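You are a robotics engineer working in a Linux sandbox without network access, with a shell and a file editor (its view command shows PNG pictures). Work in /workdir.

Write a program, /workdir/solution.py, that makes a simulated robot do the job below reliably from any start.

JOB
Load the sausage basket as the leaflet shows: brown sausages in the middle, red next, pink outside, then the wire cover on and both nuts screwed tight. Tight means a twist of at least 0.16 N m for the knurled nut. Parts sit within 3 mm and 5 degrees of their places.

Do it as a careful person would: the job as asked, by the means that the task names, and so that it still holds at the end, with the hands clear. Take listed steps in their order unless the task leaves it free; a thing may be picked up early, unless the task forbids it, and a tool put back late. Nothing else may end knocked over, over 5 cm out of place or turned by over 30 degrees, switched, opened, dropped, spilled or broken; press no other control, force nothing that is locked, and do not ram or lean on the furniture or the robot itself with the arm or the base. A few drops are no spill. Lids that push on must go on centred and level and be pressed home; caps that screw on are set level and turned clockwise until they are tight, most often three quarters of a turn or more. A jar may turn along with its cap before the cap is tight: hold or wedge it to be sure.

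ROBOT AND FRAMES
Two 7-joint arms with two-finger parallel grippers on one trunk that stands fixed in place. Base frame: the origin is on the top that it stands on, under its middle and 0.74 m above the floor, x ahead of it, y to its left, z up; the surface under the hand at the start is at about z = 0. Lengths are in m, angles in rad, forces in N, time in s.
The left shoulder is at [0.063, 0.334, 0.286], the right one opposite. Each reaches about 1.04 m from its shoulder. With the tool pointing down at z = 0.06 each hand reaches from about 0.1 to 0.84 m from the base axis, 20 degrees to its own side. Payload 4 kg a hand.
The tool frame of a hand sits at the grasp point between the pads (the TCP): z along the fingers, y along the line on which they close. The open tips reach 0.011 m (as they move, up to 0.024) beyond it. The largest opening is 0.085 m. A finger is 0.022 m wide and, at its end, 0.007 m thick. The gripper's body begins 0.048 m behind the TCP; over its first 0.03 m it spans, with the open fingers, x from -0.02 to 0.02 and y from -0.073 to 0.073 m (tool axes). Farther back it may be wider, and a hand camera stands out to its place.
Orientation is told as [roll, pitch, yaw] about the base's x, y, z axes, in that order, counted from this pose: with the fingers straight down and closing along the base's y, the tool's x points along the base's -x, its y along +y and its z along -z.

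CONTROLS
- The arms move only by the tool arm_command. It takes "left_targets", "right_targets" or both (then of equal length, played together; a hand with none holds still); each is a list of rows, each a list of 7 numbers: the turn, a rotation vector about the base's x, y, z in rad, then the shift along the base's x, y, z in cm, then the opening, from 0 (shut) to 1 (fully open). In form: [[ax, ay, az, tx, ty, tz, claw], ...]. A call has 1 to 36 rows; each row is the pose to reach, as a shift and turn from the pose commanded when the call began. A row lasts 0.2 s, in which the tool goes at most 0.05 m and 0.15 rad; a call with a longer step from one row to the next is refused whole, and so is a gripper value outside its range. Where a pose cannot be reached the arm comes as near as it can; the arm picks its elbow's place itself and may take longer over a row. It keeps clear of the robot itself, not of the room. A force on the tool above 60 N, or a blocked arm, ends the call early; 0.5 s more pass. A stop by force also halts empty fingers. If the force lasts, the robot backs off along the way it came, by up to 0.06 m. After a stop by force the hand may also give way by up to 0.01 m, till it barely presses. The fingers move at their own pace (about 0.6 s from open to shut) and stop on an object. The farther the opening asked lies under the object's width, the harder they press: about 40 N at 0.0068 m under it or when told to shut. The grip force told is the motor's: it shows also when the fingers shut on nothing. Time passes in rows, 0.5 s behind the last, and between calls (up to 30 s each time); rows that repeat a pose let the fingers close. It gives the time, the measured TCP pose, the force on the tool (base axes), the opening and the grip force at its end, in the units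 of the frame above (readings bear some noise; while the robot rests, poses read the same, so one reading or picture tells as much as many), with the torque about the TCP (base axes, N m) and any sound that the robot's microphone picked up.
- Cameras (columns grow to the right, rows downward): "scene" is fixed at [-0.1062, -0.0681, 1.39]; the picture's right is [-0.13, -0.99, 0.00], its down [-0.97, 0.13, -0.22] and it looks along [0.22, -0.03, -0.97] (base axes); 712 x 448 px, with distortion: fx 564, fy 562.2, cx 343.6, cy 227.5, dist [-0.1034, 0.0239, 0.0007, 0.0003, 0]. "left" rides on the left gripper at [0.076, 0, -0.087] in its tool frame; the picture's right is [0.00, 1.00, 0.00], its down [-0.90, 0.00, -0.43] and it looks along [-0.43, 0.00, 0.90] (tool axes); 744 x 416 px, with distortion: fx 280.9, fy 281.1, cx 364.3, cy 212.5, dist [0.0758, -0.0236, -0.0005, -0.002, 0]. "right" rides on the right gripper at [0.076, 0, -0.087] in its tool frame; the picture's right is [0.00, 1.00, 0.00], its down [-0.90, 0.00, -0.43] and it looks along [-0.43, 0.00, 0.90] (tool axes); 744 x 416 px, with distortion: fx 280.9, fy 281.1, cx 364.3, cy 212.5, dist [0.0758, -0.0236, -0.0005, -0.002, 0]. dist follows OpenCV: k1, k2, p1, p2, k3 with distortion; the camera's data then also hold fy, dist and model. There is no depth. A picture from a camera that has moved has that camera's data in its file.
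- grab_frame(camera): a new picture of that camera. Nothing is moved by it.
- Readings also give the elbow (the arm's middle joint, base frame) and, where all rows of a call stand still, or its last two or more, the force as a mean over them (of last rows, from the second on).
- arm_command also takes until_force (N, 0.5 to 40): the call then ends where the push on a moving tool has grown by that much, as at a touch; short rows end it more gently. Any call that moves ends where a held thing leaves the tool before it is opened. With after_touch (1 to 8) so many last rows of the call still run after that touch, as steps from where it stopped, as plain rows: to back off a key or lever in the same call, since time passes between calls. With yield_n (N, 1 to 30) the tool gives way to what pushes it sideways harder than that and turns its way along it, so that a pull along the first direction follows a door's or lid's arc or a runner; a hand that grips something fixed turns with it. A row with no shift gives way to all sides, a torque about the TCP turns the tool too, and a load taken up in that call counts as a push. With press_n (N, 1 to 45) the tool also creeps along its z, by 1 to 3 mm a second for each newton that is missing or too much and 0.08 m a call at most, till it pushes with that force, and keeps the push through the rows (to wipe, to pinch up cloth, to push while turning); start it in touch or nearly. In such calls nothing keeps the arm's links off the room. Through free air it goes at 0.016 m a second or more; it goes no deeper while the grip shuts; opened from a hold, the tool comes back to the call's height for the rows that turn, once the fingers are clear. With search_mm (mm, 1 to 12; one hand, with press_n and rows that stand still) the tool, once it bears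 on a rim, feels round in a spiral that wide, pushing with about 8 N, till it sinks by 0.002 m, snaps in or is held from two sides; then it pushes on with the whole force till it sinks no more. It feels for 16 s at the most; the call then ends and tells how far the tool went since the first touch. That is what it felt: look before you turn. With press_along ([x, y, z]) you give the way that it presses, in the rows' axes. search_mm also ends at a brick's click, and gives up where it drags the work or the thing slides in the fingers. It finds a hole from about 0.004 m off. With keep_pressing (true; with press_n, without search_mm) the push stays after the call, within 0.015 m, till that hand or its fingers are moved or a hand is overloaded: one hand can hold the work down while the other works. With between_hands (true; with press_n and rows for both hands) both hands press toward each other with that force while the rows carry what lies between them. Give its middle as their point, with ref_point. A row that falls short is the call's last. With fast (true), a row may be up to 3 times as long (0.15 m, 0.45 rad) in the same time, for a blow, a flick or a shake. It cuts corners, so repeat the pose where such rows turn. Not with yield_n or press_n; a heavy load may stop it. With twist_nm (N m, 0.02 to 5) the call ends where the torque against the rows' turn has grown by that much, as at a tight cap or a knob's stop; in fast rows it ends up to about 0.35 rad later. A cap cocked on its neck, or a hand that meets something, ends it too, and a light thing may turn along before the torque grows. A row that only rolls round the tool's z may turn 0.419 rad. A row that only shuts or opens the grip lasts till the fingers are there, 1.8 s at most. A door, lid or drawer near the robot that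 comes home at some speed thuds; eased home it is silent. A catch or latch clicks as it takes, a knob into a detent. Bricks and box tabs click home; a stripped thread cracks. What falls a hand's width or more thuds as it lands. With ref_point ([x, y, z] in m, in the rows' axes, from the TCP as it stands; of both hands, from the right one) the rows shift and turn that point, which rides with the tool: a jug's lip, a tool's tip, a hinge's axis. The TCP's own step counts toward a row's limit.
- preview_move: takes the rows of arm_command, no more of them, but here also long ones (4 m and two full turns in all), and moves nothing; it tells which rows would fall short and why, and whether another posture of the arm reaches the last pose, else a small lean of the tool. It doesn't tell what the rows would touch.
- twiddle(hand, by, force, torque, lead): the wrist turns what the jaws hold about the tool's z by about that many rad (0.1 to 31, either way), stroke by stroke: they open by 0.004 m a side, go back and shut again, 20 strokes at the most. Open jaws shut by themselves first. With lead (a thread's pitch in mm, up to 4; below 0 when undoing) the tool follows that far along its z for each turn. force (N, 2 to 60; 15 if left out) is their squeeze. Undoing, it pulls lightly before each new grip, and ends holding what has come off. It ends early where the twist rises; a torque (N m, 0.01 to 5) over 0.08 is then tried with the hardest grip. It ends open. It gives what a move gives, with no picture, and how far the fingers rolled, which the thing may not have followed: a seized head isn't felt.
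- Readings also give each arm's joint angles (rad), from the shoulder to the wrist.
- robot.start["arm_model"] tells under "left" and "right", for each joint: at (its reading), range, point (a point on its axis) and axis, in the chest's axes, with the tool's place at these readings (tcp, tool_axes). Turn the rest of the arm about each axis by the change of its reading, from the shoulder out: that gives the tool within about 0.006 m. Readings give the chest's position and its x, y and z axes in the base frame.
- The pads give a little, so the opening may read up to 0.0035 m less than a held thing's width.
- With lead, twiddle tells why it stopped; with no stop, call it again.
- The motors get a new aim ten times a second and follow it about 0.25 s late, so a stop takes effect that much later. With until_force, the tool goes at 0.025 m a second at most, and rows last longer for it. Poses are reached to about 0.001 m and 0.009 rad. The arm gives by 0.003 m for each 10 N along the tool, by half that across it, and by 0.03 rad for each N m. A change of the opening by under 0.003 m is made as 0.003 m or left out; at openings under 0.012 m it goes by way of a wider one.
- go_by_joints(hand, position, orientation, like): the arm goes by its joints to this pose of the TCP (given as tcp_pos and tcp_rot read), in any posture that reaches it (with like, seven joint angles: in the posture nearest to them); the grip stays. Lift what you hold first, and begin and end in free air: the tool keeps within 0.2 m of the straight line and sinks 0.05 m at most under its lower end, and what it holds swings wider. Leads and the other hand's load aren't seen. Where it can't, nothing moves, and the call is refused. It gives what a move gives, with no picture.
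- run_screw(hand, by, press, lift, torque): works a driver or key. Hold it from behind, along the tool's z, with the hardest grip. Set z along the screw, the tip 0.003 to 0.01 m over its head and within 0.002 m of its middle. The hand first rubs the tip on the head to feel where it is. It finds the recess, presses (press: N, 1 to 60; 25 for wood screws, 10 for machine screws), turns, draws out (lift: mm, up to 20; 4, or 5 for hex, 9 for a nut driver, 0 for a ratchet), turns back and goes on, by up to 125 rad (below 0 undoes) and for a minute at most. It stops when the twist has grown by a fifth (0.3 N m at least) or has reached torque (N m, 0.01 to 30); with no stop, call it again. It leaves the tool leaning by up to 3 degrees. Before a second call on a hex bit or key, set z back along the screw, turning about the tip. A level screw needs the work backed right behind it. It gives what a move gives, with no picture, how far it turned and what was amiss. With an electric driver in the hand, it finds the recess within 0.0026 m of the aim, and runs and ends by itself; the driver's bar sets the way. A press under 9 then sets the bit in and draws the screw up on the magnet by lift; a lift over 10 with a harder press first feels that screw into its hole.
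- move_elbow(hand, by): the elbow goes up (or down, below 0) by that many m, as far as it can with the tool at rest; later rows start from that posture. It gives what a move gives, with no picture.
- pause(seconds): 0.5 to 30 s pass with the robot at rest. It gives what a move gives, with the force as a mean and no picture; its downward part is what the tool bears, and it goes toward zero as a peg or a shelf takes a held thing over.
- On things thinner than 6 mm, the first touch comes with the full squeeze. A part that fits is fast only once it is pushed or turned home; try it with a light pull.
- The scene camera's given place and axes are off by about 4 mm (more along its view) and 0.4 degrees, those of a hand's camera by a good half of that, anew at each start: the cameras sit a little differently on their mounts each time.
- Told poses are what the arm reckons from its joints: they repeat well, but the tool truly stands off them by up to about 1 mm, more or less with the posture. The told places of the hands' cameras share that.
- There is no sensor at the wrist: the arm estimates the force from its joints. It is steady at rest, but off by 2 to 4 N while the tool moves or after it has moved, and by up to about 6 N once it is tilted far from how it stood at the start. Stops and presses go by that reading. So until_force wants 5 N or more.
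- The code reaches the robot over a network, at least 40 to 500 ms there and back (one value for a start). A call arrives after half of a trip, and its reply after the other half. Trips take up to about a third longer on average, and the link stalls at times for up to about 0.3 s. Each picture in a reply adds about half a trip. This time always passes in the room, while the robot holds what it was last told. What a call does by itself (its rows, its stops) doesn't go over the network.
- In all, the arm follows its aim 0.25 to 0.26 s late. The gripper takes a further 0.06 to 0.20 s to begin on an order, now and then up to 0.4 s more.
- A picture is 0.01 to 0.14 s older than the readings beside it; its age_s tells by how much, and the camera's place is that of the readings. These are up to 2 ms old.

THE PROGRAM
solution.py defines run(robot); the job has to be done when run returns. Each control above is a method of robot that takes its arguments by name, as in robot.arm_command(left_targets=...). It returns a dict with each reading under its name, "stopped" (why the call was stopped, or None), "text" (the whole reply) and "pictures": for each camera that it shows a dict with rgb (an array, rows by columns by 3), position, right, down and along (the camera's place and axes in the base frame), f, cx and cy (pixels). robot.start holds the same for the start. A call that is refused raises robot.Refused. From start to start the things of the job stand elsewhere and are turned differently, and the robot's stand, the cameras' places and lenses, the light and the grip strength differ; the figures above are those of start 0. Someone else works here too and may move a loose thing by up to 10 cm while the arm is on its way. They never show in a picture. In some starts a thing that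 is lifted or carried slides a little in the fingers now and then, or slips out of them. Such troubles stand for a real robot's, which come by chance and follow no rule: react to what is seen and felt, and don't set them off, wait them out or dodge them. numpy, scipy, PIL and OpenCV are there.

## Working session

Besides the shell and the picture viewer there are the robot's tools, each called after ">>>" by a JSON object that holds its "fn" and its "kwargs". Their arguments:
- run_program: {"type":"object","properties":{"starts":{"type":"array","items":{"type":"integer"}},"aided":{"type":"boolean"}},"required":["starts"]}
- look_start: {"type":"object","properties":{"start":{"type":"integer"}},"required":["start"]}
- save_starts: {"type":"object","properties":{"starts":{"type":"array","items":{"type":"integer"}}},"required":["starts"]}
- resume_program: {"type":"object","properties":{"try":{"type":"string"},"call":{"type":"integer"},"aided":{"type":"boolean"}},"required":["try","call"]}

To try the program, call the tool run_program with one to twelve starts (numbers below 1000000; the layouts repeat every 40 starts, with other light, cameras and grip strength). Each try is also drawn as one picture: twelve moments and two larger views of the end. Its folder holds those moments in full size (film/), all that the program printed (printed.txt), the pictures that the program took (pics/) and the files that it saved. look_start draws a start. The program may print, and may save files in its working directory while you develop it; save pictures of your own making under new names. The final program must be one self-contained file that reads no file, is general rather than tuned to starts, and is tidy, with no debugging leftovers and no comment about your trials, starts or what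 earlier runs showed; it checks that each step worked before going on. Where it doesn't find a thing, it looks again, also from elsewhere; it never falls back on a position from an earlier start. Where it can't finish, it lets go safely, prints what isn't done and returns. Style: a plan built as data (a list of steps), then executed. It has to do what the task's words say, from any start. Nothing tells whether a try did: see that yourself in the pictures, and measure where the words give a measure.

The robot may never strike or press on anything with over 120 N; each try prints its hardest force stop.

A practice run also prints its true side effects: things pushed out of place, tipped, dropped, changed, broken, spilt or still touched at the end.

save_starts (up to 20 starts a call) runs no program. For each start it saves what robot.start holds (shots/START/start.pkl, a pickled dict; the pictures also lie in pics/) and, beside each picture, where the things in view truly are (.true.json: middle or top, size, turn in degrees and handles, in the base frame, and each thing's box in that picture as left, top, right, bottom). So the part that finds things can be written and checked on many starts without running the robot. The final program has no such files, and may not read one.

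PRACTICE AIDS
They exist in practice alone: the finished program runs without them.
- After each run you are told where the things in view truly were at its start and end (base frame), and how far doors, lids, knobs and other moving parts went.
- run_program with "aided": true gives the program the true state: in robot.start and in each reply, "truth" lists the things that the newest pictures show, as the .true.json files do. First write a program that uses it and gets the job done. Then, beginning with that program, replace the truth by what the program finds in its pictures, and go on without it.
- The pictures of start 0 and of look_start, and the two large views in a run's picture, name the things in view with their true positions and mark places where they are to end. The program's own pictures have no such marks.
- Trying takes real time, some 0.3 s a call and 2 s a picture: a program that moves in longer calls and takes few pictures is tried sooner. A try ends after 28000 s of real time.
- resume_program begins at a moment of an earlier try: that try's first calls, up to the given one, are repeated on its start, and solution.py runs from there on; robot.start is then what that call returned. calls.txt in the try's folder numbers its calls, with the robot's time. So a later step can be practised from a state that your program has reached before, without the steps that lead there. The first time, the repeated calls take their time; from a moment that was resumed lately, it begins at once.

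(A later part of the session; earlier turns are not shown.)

```bash
cd /workdir; ls; ls src tools runs tmp | head -120; cat src/kin0.py; cat src/exp_base.py; cat tools/geo.py; cat tools/plan.py tools/fence.py tools/grid.py
```

```text
pics
runs
shots
solution.py
src
start0
tmp
tools
runs:
002_start1
004_start0
005_start0
006_start0
007_start0
008_start0
009_start0
010_start0

src:
exp1.py
exp2.py
exp_base.py
kin0.py

tmp:
a.png
b.png
f.png
mont0.png
mont10.png
mont20.png
mont30.png
plan.png

tools:
col.py
fence.py
geo.py
grid.py
mont.py
plan.py
tab.py
import numpy as np, pickle
from scipy.spatial.transform import Rotation as Rot
DOWN = np.diag([-1.0, 1.0, -1.0])
def rot(rpy): return Rot.from_euler('xyz',rpy).as_matrix()@DOWN
def rpy(R): return Rot.from_matrix(R@DOWN).as_euler('xyz')
def rz(a):
    c,s=np.cos(a),np.sin(a); M=np.zeros(np.shape(a)+(3,3)); M[...,0,0]=M[...,1,1]=c; M[...,1,0]=s; M[...,0,1]=-s; M[...,2,2]=1; return M
def ry(a):
    c,s=np.cos(a),np.sin(a); M=np.zeros(np.shape(a)+(3,3)); M[...,0,0]=M[...,2,2]=c; M[...,0,2]=s; M[...,2,0]=-s; M[...,1,1]=1; return M
def rx(a):
    c,s=np.cos(a),np.sin(a); M=np.zeros(np.shape(a)+(3,3)); M[...,1,1]=M[...,2,2]=c; M[...,2,1]=s; M[...,1,2]=-s; M[...,0,0]=1; return M
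def wrap(a): return (a+np.pi)%(2*np.pi)-np.pi
class Arm:
    def __init__(s,h):
        s.m=1 if h=='left' else -1
        s.S=np.array([0.06,0.33*s.m,0.2859]); s.a=0.0117*s.m; s.b=-0.0128*s.m; s.l1=0.4208; s.l2=0.3143; s.l3=0.3095
        s.sg=np.array([-s.m,1,s.m,1,s.m,1,s.m])
        s.lo=np.array([-3.054,-2.199,-3.054,0.035,-3.054,-2.042,-3.054]); s.hi=np.array([3.054,2.199,3.054,2.5307,3.054,2.042,3.054])
    def fk(s,q):
        t=np.asarray(q)*s.sg
        A=rz(t[...,0])@ry(t[...,1]); B=A@rz(t[...,2]); C=B@ry(t[...,3]); D=C@rz(t[...,4])@ry(t[...,5])@rz(t[...,6]+np.pi)
        S=s.S+s.a*A[...,1]; E=S+s.l1*B[...,2]+s.b*B[...,1]; W=E+s.l2*C[...,2]
        return S,E,W,W+s.l3*D[...,2],D
    def ik(s,p,R,n=90):
        W=p-s.l3*R[:,2]; d=W-s.S
        t1=np.arctan2(d[1],d[0])+np.linspace(-2,2,n)
        u=np.einsum('nji,j->ni',rz(t1),d)-[0,s.a,0]
        c4=((u**2).sum(1)-s.b**2-s.l1**2-s.l2**2)/(2*s.l1*s.l2); t4=np.arccos(np.clip(c4,-1,1))
        vx=s.l2*np.sin(t4); vz=s.l1+s.l2*c4; r=np.hypot(vx,s.b); k=u[:,1]/r
        ok=(abs(c4)<1)&(abs(k)<1); out=[]
        for t3 in (np.arcsin(np.clip(k,-1,1)),np.pi-np.arcsin(np.clip(k,-1,1))):
            t3=t3-np.arctan2(s.b,vx)
            t2=np.arctan2(u[:,0],u[:,2])-np.arctan2(vx*np.cos(t3)-s.b*np.sin(t3),vz)
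            M=np.swapaxes(rz(t1)@ry(t2)@rz(t3)@ry(t4),1,2)@R
            t6=np.arccos(np.clip(M[:,2,2],-1,1)); t5=np.arctan2(M[:,1,2],M[:,0,2]); t7=np.arctan2(M[:,2,1],-M[:,2,0])-np.pi
            for f in (0,1): out.append(wrap(np.stack([t1,t2,t3,t4,t5+f*np.pi,t6*(1-2*f),t7+f*np.pi],1)[ok])*s.sg)
        q=np.vstack(out); return q[((q>s.lo)&(q<s.hi)).all(1)]
np.set_printoptions(precision=4,suppress=True,linewidth=200)
class B:
    def __init__(s,robot):
        s.r=robot; s.last=robot.start; s.n=0; s.arm={h:Arm(h) for h in('left','right')}; s.claw={h:min(1,robot.start[h+'_opening']/0.085) for h in s.arm}
    def pose(s,h): return np.array(s.last[h+'_tcp_pos']),rot(s.last[h+'_tcp_rot'])
    def show(s,h,tag):
        r=s.last
        extra=[l for l in r['text'].split('\n') if not l.startswith(('left_','right_','time','chest')) and 'joints allow' not in l]
        print(tag,r['time'],h,r[h+'_tcp_pos'],r[h+'_tcp_rot'],'F',r[h+'_ft_force'],'M',r[h+'_moment'],'o',r[h+'_opening'],'g',r[h+'_grip_force'],'\n      q',r[h+'_joint angles'],r['stopped'],extra)
    def go(s,h,p,R):
        a=s.arm[h]; Q=a.ik(np.array(p),R); E=a.fk(Q)[1]
        m=np.minimum(Q-a.lo,a.hi-Q); cost=-E[:,2]*3+np.maximum(0,0.4-m).sum(1)*3+0.1*abs(Q-s.last[h+'_joint angles']).sum(1)+5*np.maximum(0,-0.36-E[:,1])
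        q=Q[cost.argmin()]; print('like',q)
        s.last=s.r.go_by_joints(hand=h,position=[float(v) for v in p],orientation=[float(v) for v in rpy(R)],like=[float(v) for v in q]); s.show(h,'go')
    def move(s,h,p=None,R=None,claw=None,step=0.04,hold=0,**kw):
        p0,Ra=s.pose(h); rv=Rot.from_matrix((Ra if R is None else R)@Ra.T).as_rotvec(); d=np.zeros(3) if p is None else np.array(p)-p0
        if claw is not None: s.claw[h]=claw
        n=int(max(np.linalg.norm(d)/step,np.linalg.norm(rv)/0.13))+1
        rows=[[float(v) for v in list(rv*i/n)+list(100*d*i/n)+[s.claw[h]]] for i in range(1,n+1)]
        s.last=s.r.arm_command(**{h+'_targets':rows+rows[-1:]*hold},**kw); s.show(h,'move')
    def pic(s,c,names=()):
        r=s.r.grab_frame(camera=c); print('PIC',s.n,c,[(t['name'],t['centre'],t['yaw'],t['tilt']) for t in r.get('truth',[]) if t['name'] in names])
        s.n+=1; return r
import json,numpy as np,cv2
def load(f):
    c=json.load(open(f[:-4]+'.json')); c['rgb']=cv2.imread(f)[...,::-1].copy(); return c
def proj(c,P):
    P=np.asarray(P,float); D=P-np.array(c['position']); z=D@np.array(c['along'])
    x=D@np.array(c['right'])/z; y=D@np.array(c['down'])/z
    k1,k2,p1,p2,k3=c['dist']; r2=x*x+y*y; s=1+k1*r2+k2*r2**2+k3*r2**3
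    xd=x*s+2*p1*x*y+p2*(r2+2*x*x); yd=y*s+p1*(r2+2*y*y)+2*p2*x*y
    return np.stack([c['f']*xd+c['cx'],c['fy']*yd+c['cy']],-1)
def ray(c,uv):
    K=np.array([[c['f'],0,c['cx']],[0,c['fy'],c['cy']],[0,0,1]])
    n=cv2.undistortPointsIter(np.array(uv,float).reshape(-1,1,2),K,np.array(c['dist'],float),None,None,(3,50,1e-9)).reshape(-1,2)
    d=n[:,:1]*c['right']+n[:,1:]*c['down']+c['along']; return d/np.linalg.norm(d,axis=1,keepdims=True)
def tri(obs):
    A=0;b=0
    for c,uv in obs:
        d=ray(c,uv)[0];M=np.eye(3)-np.outer(d,d);A=A+M;b=b+M@c['position']
    p=np.linalg.solve(A,b); return p,[np.round(proj(c,p)-uv,1) for c,uv in obs]
def ortho(c,ctr,yaw,w,h,z,res):
    u=(np.arange(int(w/res))*res-w/2);v=(np.arange(int(h/res))*res-h/2)
    U,V=np.meshgrid(u,v);a=np.array([np.cos(yaw),np.sin(yaw)]);b=np.array([np.sin(yaw),-np.cos(yaw)])
    P=np.dstack([ctr[0]+U*a[0]+V*b[0],ctr[1]+U*a[1]+V*b[1],np.full_like(U,z)])
    m=proj(c,P).astype(np.float32); return cv2.remap(c['rgb'],m[...,0],m[...,1],cv2.INTER_CUBIC)
def crop(c,x0,y0,x1,y1,s,gamma=1,step=10):
    im=c['rgb'][y0:y1,x0:x1]; im=(255*(im/255.)**gamma).astype(np.uint8)
    im=cv2.resize(im,None,fx=s,fy=s,interpolation=cv2.INTER_CUBIC)
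    for x in range((x0//step+1)*step,x1,step):
        X=int((x-x0+.5)*s); cv2.line(im,(X,0),(X,6),(255,255,0)); 
        if x%(2*step)==0: cv2.putText(im,str(x),(X-12,18),0,0.4,(255,255,0))
    for y in range((y0//step+1)*step,y1,step):
        Y=int((y-y0+.5)*s); cv2.line(im,(0,Y),(6,Y),(255,255,0)); 
        if y%(2*step)==0: cv2.putText(im,str(y),(8,Y+4),0,0.4,(255,255,0))
    return im
def save(f,im): cv2.imwrite(f,im[...,::-1])
import json,pickle,numpy as np,cv2
def things(s):
    T={}
    for c in ('scene','left','right'):
        for t in json.load(open(f'shots/{s}/pics/000_{c}.true.json'))['things']:
            T[(t['name'],tuple(t['centre']))]=t
    return list(T.values())
if __name__=='__main__':
  S=300
  def px(p): return (int((0.55-p[1])*S),int((0.75-p[0])*S))
  ims=[]
  col={'beef':(40,60,120),'chorizo':(0,0,255),'pork':(180,180,255),'knurled':(0,220,255),'sausage':(0,0,0),'wire':(160,160,160),'leaflet':(0,160,0),'meat':(255,255,255)}
  for s in range(40):
    im=np.full((int(0.85*S),int(1.4*S),3),(170,130,90),np.uint8)
    cnt={}
    for t in sorted(things(s),key=lambda t:-t['size'][0]*t['size'][1]):
        k=t['name'].split()[0]; cnt[k]=cnt.get(k,0)+1
        a=np.radians(t['yaw']);R=np.array([[np.cos(a),-np.sin(a)],[np.sin(a),np.cos(a)]])
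        P=[px(np.array(t['centre'][:2])+R@(np.array(t['size'][:2])*q/2)) for q in ([1,1],[1,-1],[-1,-1],[-1,1])]
        cv2.fillPoly(im,[np.array(P)],col.get(k,(255,0,255)))
    for p in ([0,0],[0.06,0.33],[0.06,-0.33]): cv2.circle(im,px(p),int(0.05*S),(80,80,80),1)
    cv2.putText(im,str(s),(5,25),0,0.8,(0,255,255),2)
    cv2.rectangle(im,(0,0),(im.shape[1]-1,im.shape[0]-1),(0,0,0))
    ims.append(im)
    miss=[k for k,n in dict(beef=2,chorizo=2,pork=2,knurled=2,sausage=1,wire=1).items() if cnt.get(k,0)!=n]
    if miss: print(s,miss)
  M=np.vstack([np.hstack(ims[i:i+5]) for i in range(0,40,5)])
  cv2.imwrite('tmp/plan.png',M)
  for n in ('sausage basket','wire cover','knurled nut','beef sausage','chorizo sausage','pork sausage'):
    A=np.array([t['centre']+[t['yaw'],t['tilt']]+t['size'] for s in range(40) for t in things(s) if t['name']==n])
    print(n,A.min(0),A.max(0))
import sys,pickle; sys.path.insert(0,'/workdir/tools')
from geo import *
from plan import things
def edge(s):
    v=[t for t in things(s) if t['name'].split()[0] in('corn','courgette','onion')]
    return min(t['centre'][1] for t in v)-0.758 if v else {0:-0.48,3:-0.43}[s]
def wall(c,y,res=0.004):
    X,Z=np.meshgrid(np.arange(-0.5,1.0,res),np.arange(0.9,-0.5,-res))
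    P=np.dstack([X,np.full_like(X,y),Z]); m=proj(c,P).astype(np.float32)
    D=P-c['position']; D/=np.linalg.norm(D,axis=2,keepdims=True); m[(D@np.array(c['along']))<0.5]=-10
    return cv2.remap(c['rgb'],m[...,0],m[...,1],cv2.INTER_LINEAR)
def hp(im):
    g=np.log(im[...,0].astype(np.float32)+20); f=im.astype(float)
    ok=(f[...,0]>1.5*f[...,2])&(f[...,0]>30); ok=cv2.erode(ok.astype(np.uint8),np.ones((13,13)))>0
    return (g-cv2.GaussianBlur(g,(0,0),3))*ok,ok
if __name__=='__main__':
  C={s:load(f'/workdir/shots/{s}/pics/000_scene.png') for s in (0,1,2,5,11,14,17,18,8)}
  out=[]
  for d in np.arange(0.0,0.2,0.01):
    H=[hp(wall(c,edge(s)-d)) for s,c in C.items()]
    num=den=0
    for i in range(len(H)):
        for j in range(i):
            ok=H[i][1]&H[j][1]; num+=(H[i][0]*H[j][0])[ok].sum(); den+=np.sqrt((H[i][0][ok]**2).sum()*(H[j][0][ok]**2).sum())
    out.append((round(float(d),3),round(float(num/den),3)))
  print(out)
  save('/workdir/tmp/f.png',np.hstack([wall(C[s],edge(s)-0.1) for s in (0,1,18,8)]))
import sys,cv2,numpy as np
# usage: grid.py out cols scale files...
out,cols,sc=sys.argv[1],int(sys.argv[2]),float(sys.argv[3])
ims=[]
for f in sys.argv[4:]:
    im=cv2.imread(f); im=cv2.resize(im,(int(744*sc),int(416*sc)),interpolation=cv2.INTER_CUBIC if sc>1 else cv2.INTER_AREA)
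    cv2.putText(im,f.split('/')[-1][:-4],(3,14),0,0.5,(0,255,255),1); ims.append(im)
while len(ims)%cols: ims.append(np.zeros_like(ims[0]))
cv2.imwrite(out,np.vstack([np.hstack(ims[i:i+cols]) for i in range(0,len(ims),cols)]))
```

View /workdir/start0/pics/000_scene.png

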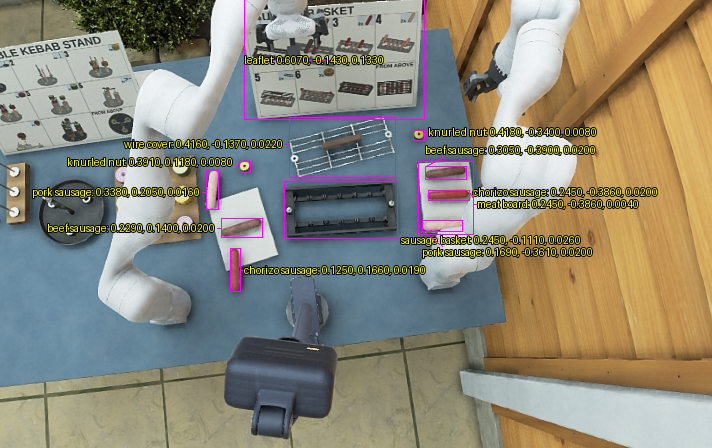

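View /workdir/tmp/plan.png

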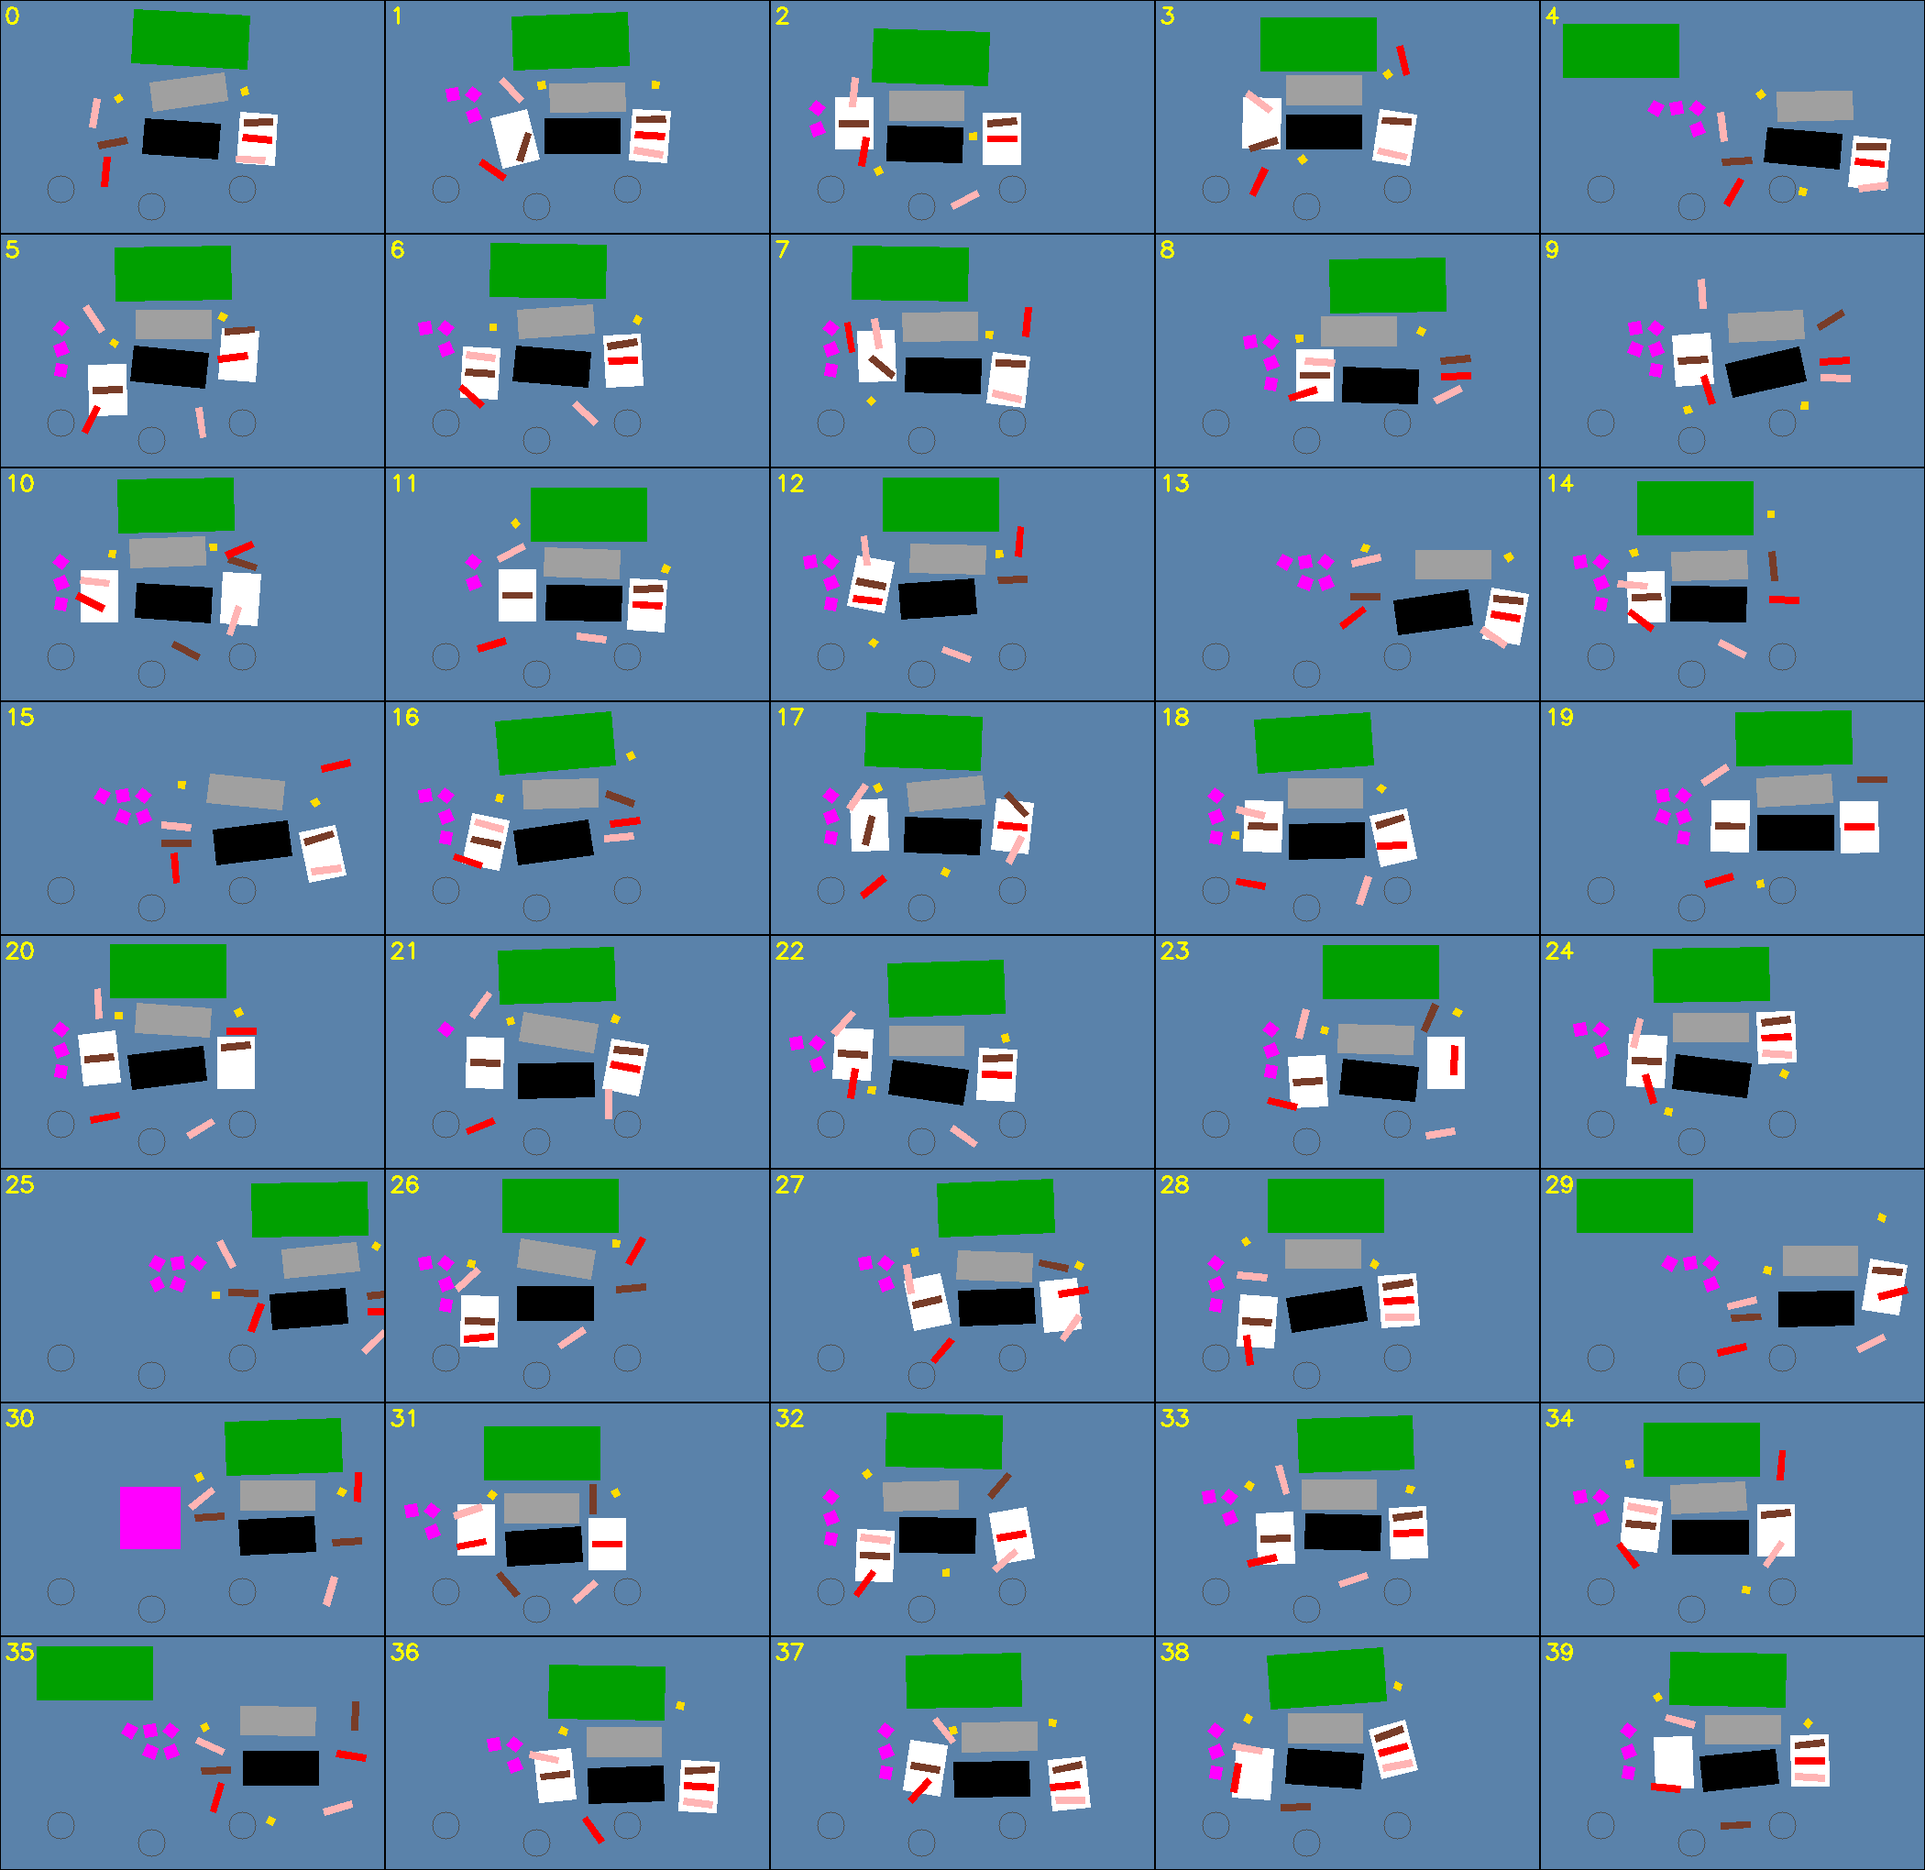

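```bash
cd /workdir; ls runs/004_start0/pics runs/005_start0/pics | grep png | tr '\n' ' '; python tools/grid.py tmp/a.png 2 1 runs/004_start0/pics/{011,013,020,025,027,006}_right.png; cat src/exp2.py; cat shots/0/pics/000_scene.true.json | head -c 2500
```

```text
000_left.png 000_right.png 000_scene.png 004_right.png 006_right.png 008_right.png 011_right.png 013_right.png 015_right.png 018_right.png 020_right.png 023_right.png 025_right.png 027_right.png 028_scene.png 000_left.png 000_right.png 000_scene.png 005_left.png 007_left.png 010_left.png 012_left.png 015_left.png 017_left.png 019_left.png 022_left.png 024_left.png 028_left.png 030_left.png 033_left.png 035_left.png 037_left.png 041_left.png 042_right.png 044_left.png 048_left.png 051_left.png 053_left.png 055_left.png 058_left.png 061_left.png 064_left.png 067_left.png def run(robot):
    b=B(robot); D=np.radians; h='left'; b.claw[h]=0.019/0.085
    b.show=lambda *a:None
    def tr():
        r=robot.grab_frame(camera=h)
        return [(t['centre'],t['yaw'],t['tilt']) for t in r['truth'] if t['name'] in('knurled nut','sausage basket') and t['centre'][2]>0.02]
    def rep(tag):
        r=b.last; print(tag,r[h+'_tcp_pos'],r[h+'_ft_force'],(r['stopped'] or '')[:50],tr())
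    R=rz(D(180))@DOWN; c=np.array([0.2538,0.0157,0])
    for off in ([0.004,0,0],[0.003,0,0],[0,0.0025,0],[0.002,0,0],[0.0015,0,0],[0.001,0,0]):
        b.move(h,c+off+[0,0,0.084],R); b.move(h,c+off+[0,0,0.084],R,hold=2); rep(f'above {off}')
        b.move(h,c+off+[0,0,0.07],R,step=0.002,until_force=5); rep('   down')
        p=b.pose(h)[0]; b.move(h,p+[0,0,0.003],step=0.001,hold=2); rep('   pull')
        if b.last[h+'_ft_force'][2]<-4: break
{"time_s": 0.0, "things": [{"name": "sausage basket", "centre": [0.245, -0.111, 0.026], "size": [0.274, 0.126, 0.052], "yaw": -94.0, "tilt": 0, "foot_top_z": [0.0, 0.052], "box": [284, 181, 397, 238]}, {"name": "pork sausage", "centre": [0.338, 0.205, 0.016], "size": [0.023, 0.106, 0.023], "yaw": 81.0, "tilt": 7, "foot_top_z": [-0.002, 0.034], "box": [206, 170, 218, 209]}, {"name": "chorizo sausage", "centre": [0.125, 0.166, 0.019], "size": [0.023, 0.106, 0.023], "yaw": 85.0, "tilt": 11, "foot_top_z": [-0.003, 0.04], "box": [230, 248, 240, 291]}, {"name": "beef sausage", "centre": [0.229, 0.14, 0.02], "size": [0.023, 0.106, 0.023], "yaw": 11.0, "tilt": 0, "foot_top_z": [0.008, 0.031], "box": [221, 218, 262, 237]}, {"name": "beef sausage", "centre": [0.305, -0.39, 0.02], "size": [0.023, 0.106, 0.023], "yaw": 1.0, "tilt": 0, "foot_top_z": [0.008, 0.031], "box": [425, 166, 466, 179]}, {"name": "chorizo sausage", "centre": [0.245, -0.386, 0.02], "size": [0.023, 0.106, 0.023], "yaw": -4.0, "tilt": 0, "foot_top_z": [0.008, 0.031], "box": [428, 190, 469, 200]}, {"name": "pork sausage", "centre": [0.169, -0.361, 0.02], "size": [0.023, 0.106, 0.023], "yaw": 177.0, "tilt": 0, "foot_top_z": [0.008, 0.031], "box": [422, 220, 462, 231]}, {"name": "wire cover", "centre": [0.416, -0.137, 0.022], "size": [0.273, 0.104, 0.043], "yaw": -82.0, "tilt":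 0, "foot_top_z": [0.0, 0.043], "handles": [[0.416, -0.137, 0.035]], "box": [289, 117, 395, 177]}, {"name": "knurled nut", "centre": [0.391, 0.118, 0.008], "size": [0.025, 0.025, 0.016], "yaw": 122.0, "tilt": 0, "foot_top_z": [0.0, 0.016], "box": [239, 161, 250, 172]}, {"name": "knurled nut", "centre": [0.418, -0.34, 0.008], "size": [0.025, 0.025, 0.016], "yaw": -72.0, "tilt": 0, "foot_top_z": [0.0, 0.016], "box": [413, 130, 424, 140]}, {"name": "leaflet", "centre": [0.607, -0.143, 0.133], "size": [0.42, 0.193, 0.265], "yaw": -93.0, "tilt": 0, "foot_top_z": [0.0, 0.265], "box": [244, -1, 424, 119]}, {"name": "meat board", "centre": [0.245, -0.386, 0.004], "size": [0.135, 0.185, 0.008], "yaw": -94.0, "tilt": 0, "foot_top_z": [0.0, 0.008], "box": [418, 161, 473, 234]}]}
```

View /workdir/tmp/a.png

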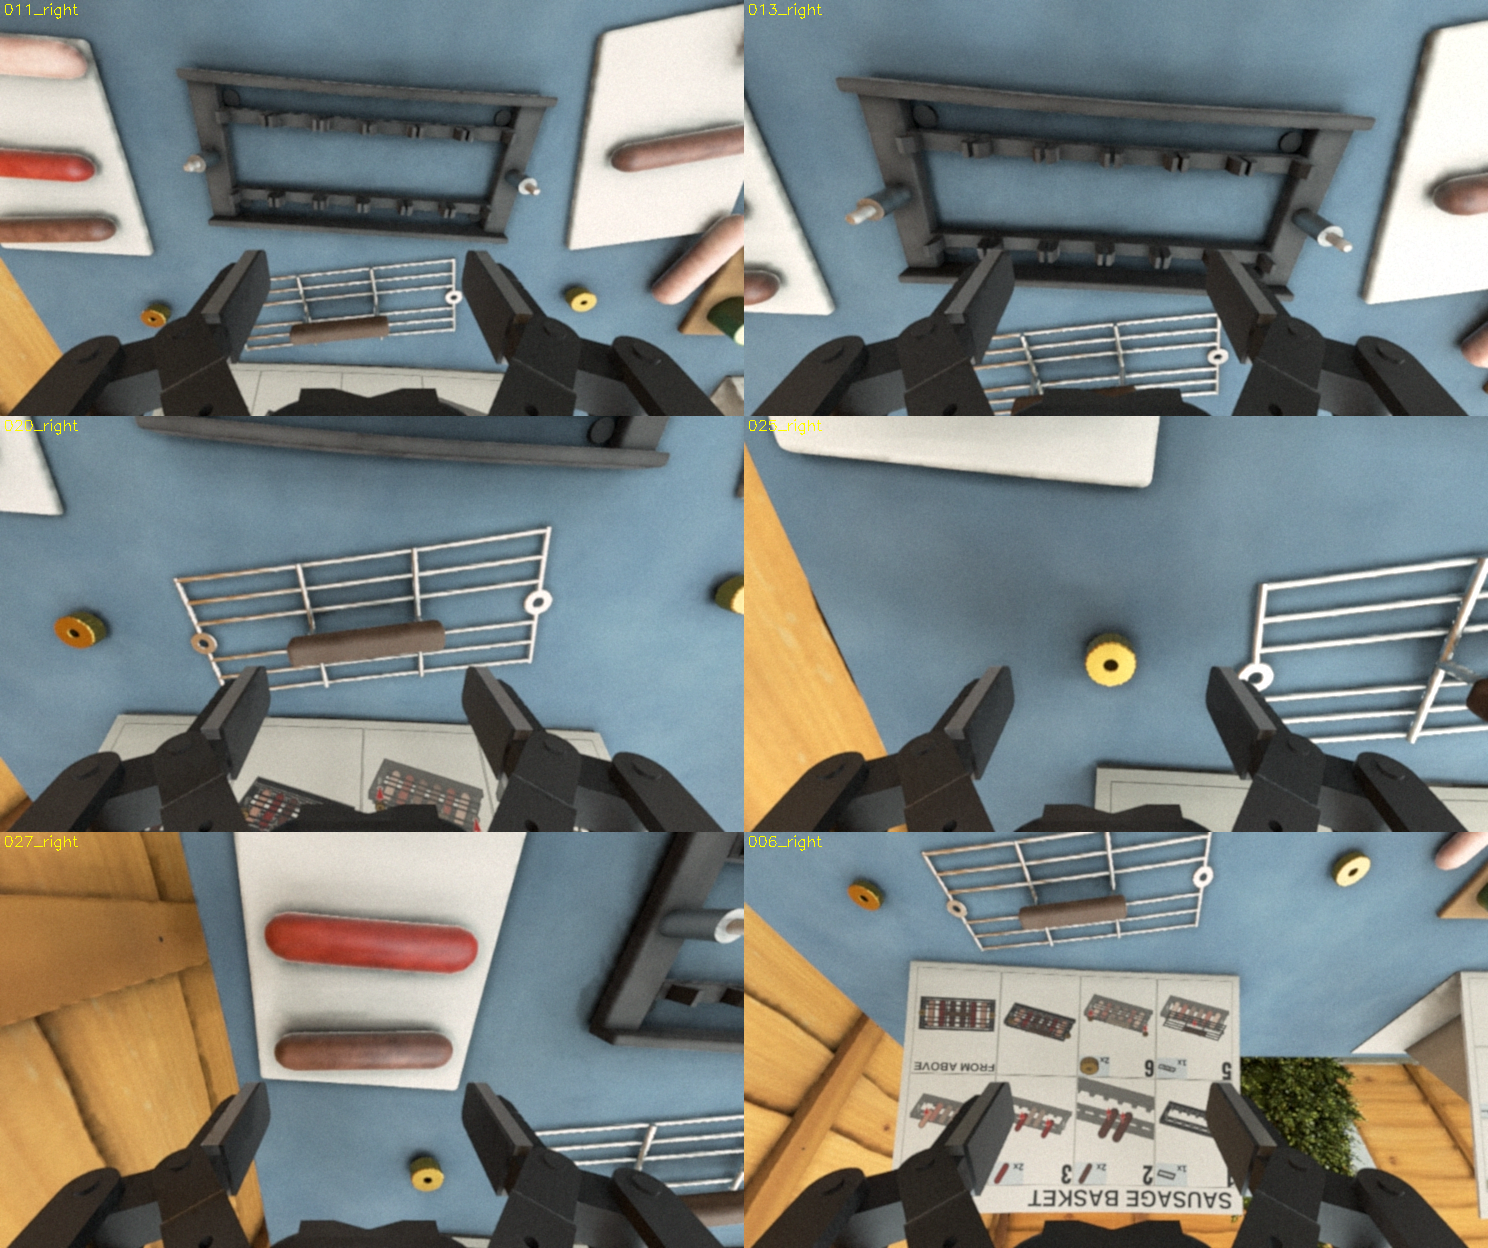

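```bash
cd /workdir; ls runs/005_start0 runs/005_start0/film; python - <<'E'
import cv2,glob,numpy as np
a=cv2.imread('runs/005_start0/film.png'); print(a.shape)
E
python tools/grid.py tmp/a.png 3 0.8 runs/005_start0/pics/{010,012,015,028,033,041,042,048,061}_*.png
```

```text
runs/005_start0:
calls.txt
film
film.png
pics
printed.txt
solution.py

runs/005_start0/film:
00_0s.png
01_8s.png
02_13s.png
03_27s.png
04_35s.png
05_40s.png
06_46s.png
07_52s.png
08_57s.png
09_69s.png
10_92s.png
11_93s.png
(1000, 1280, 3)
```

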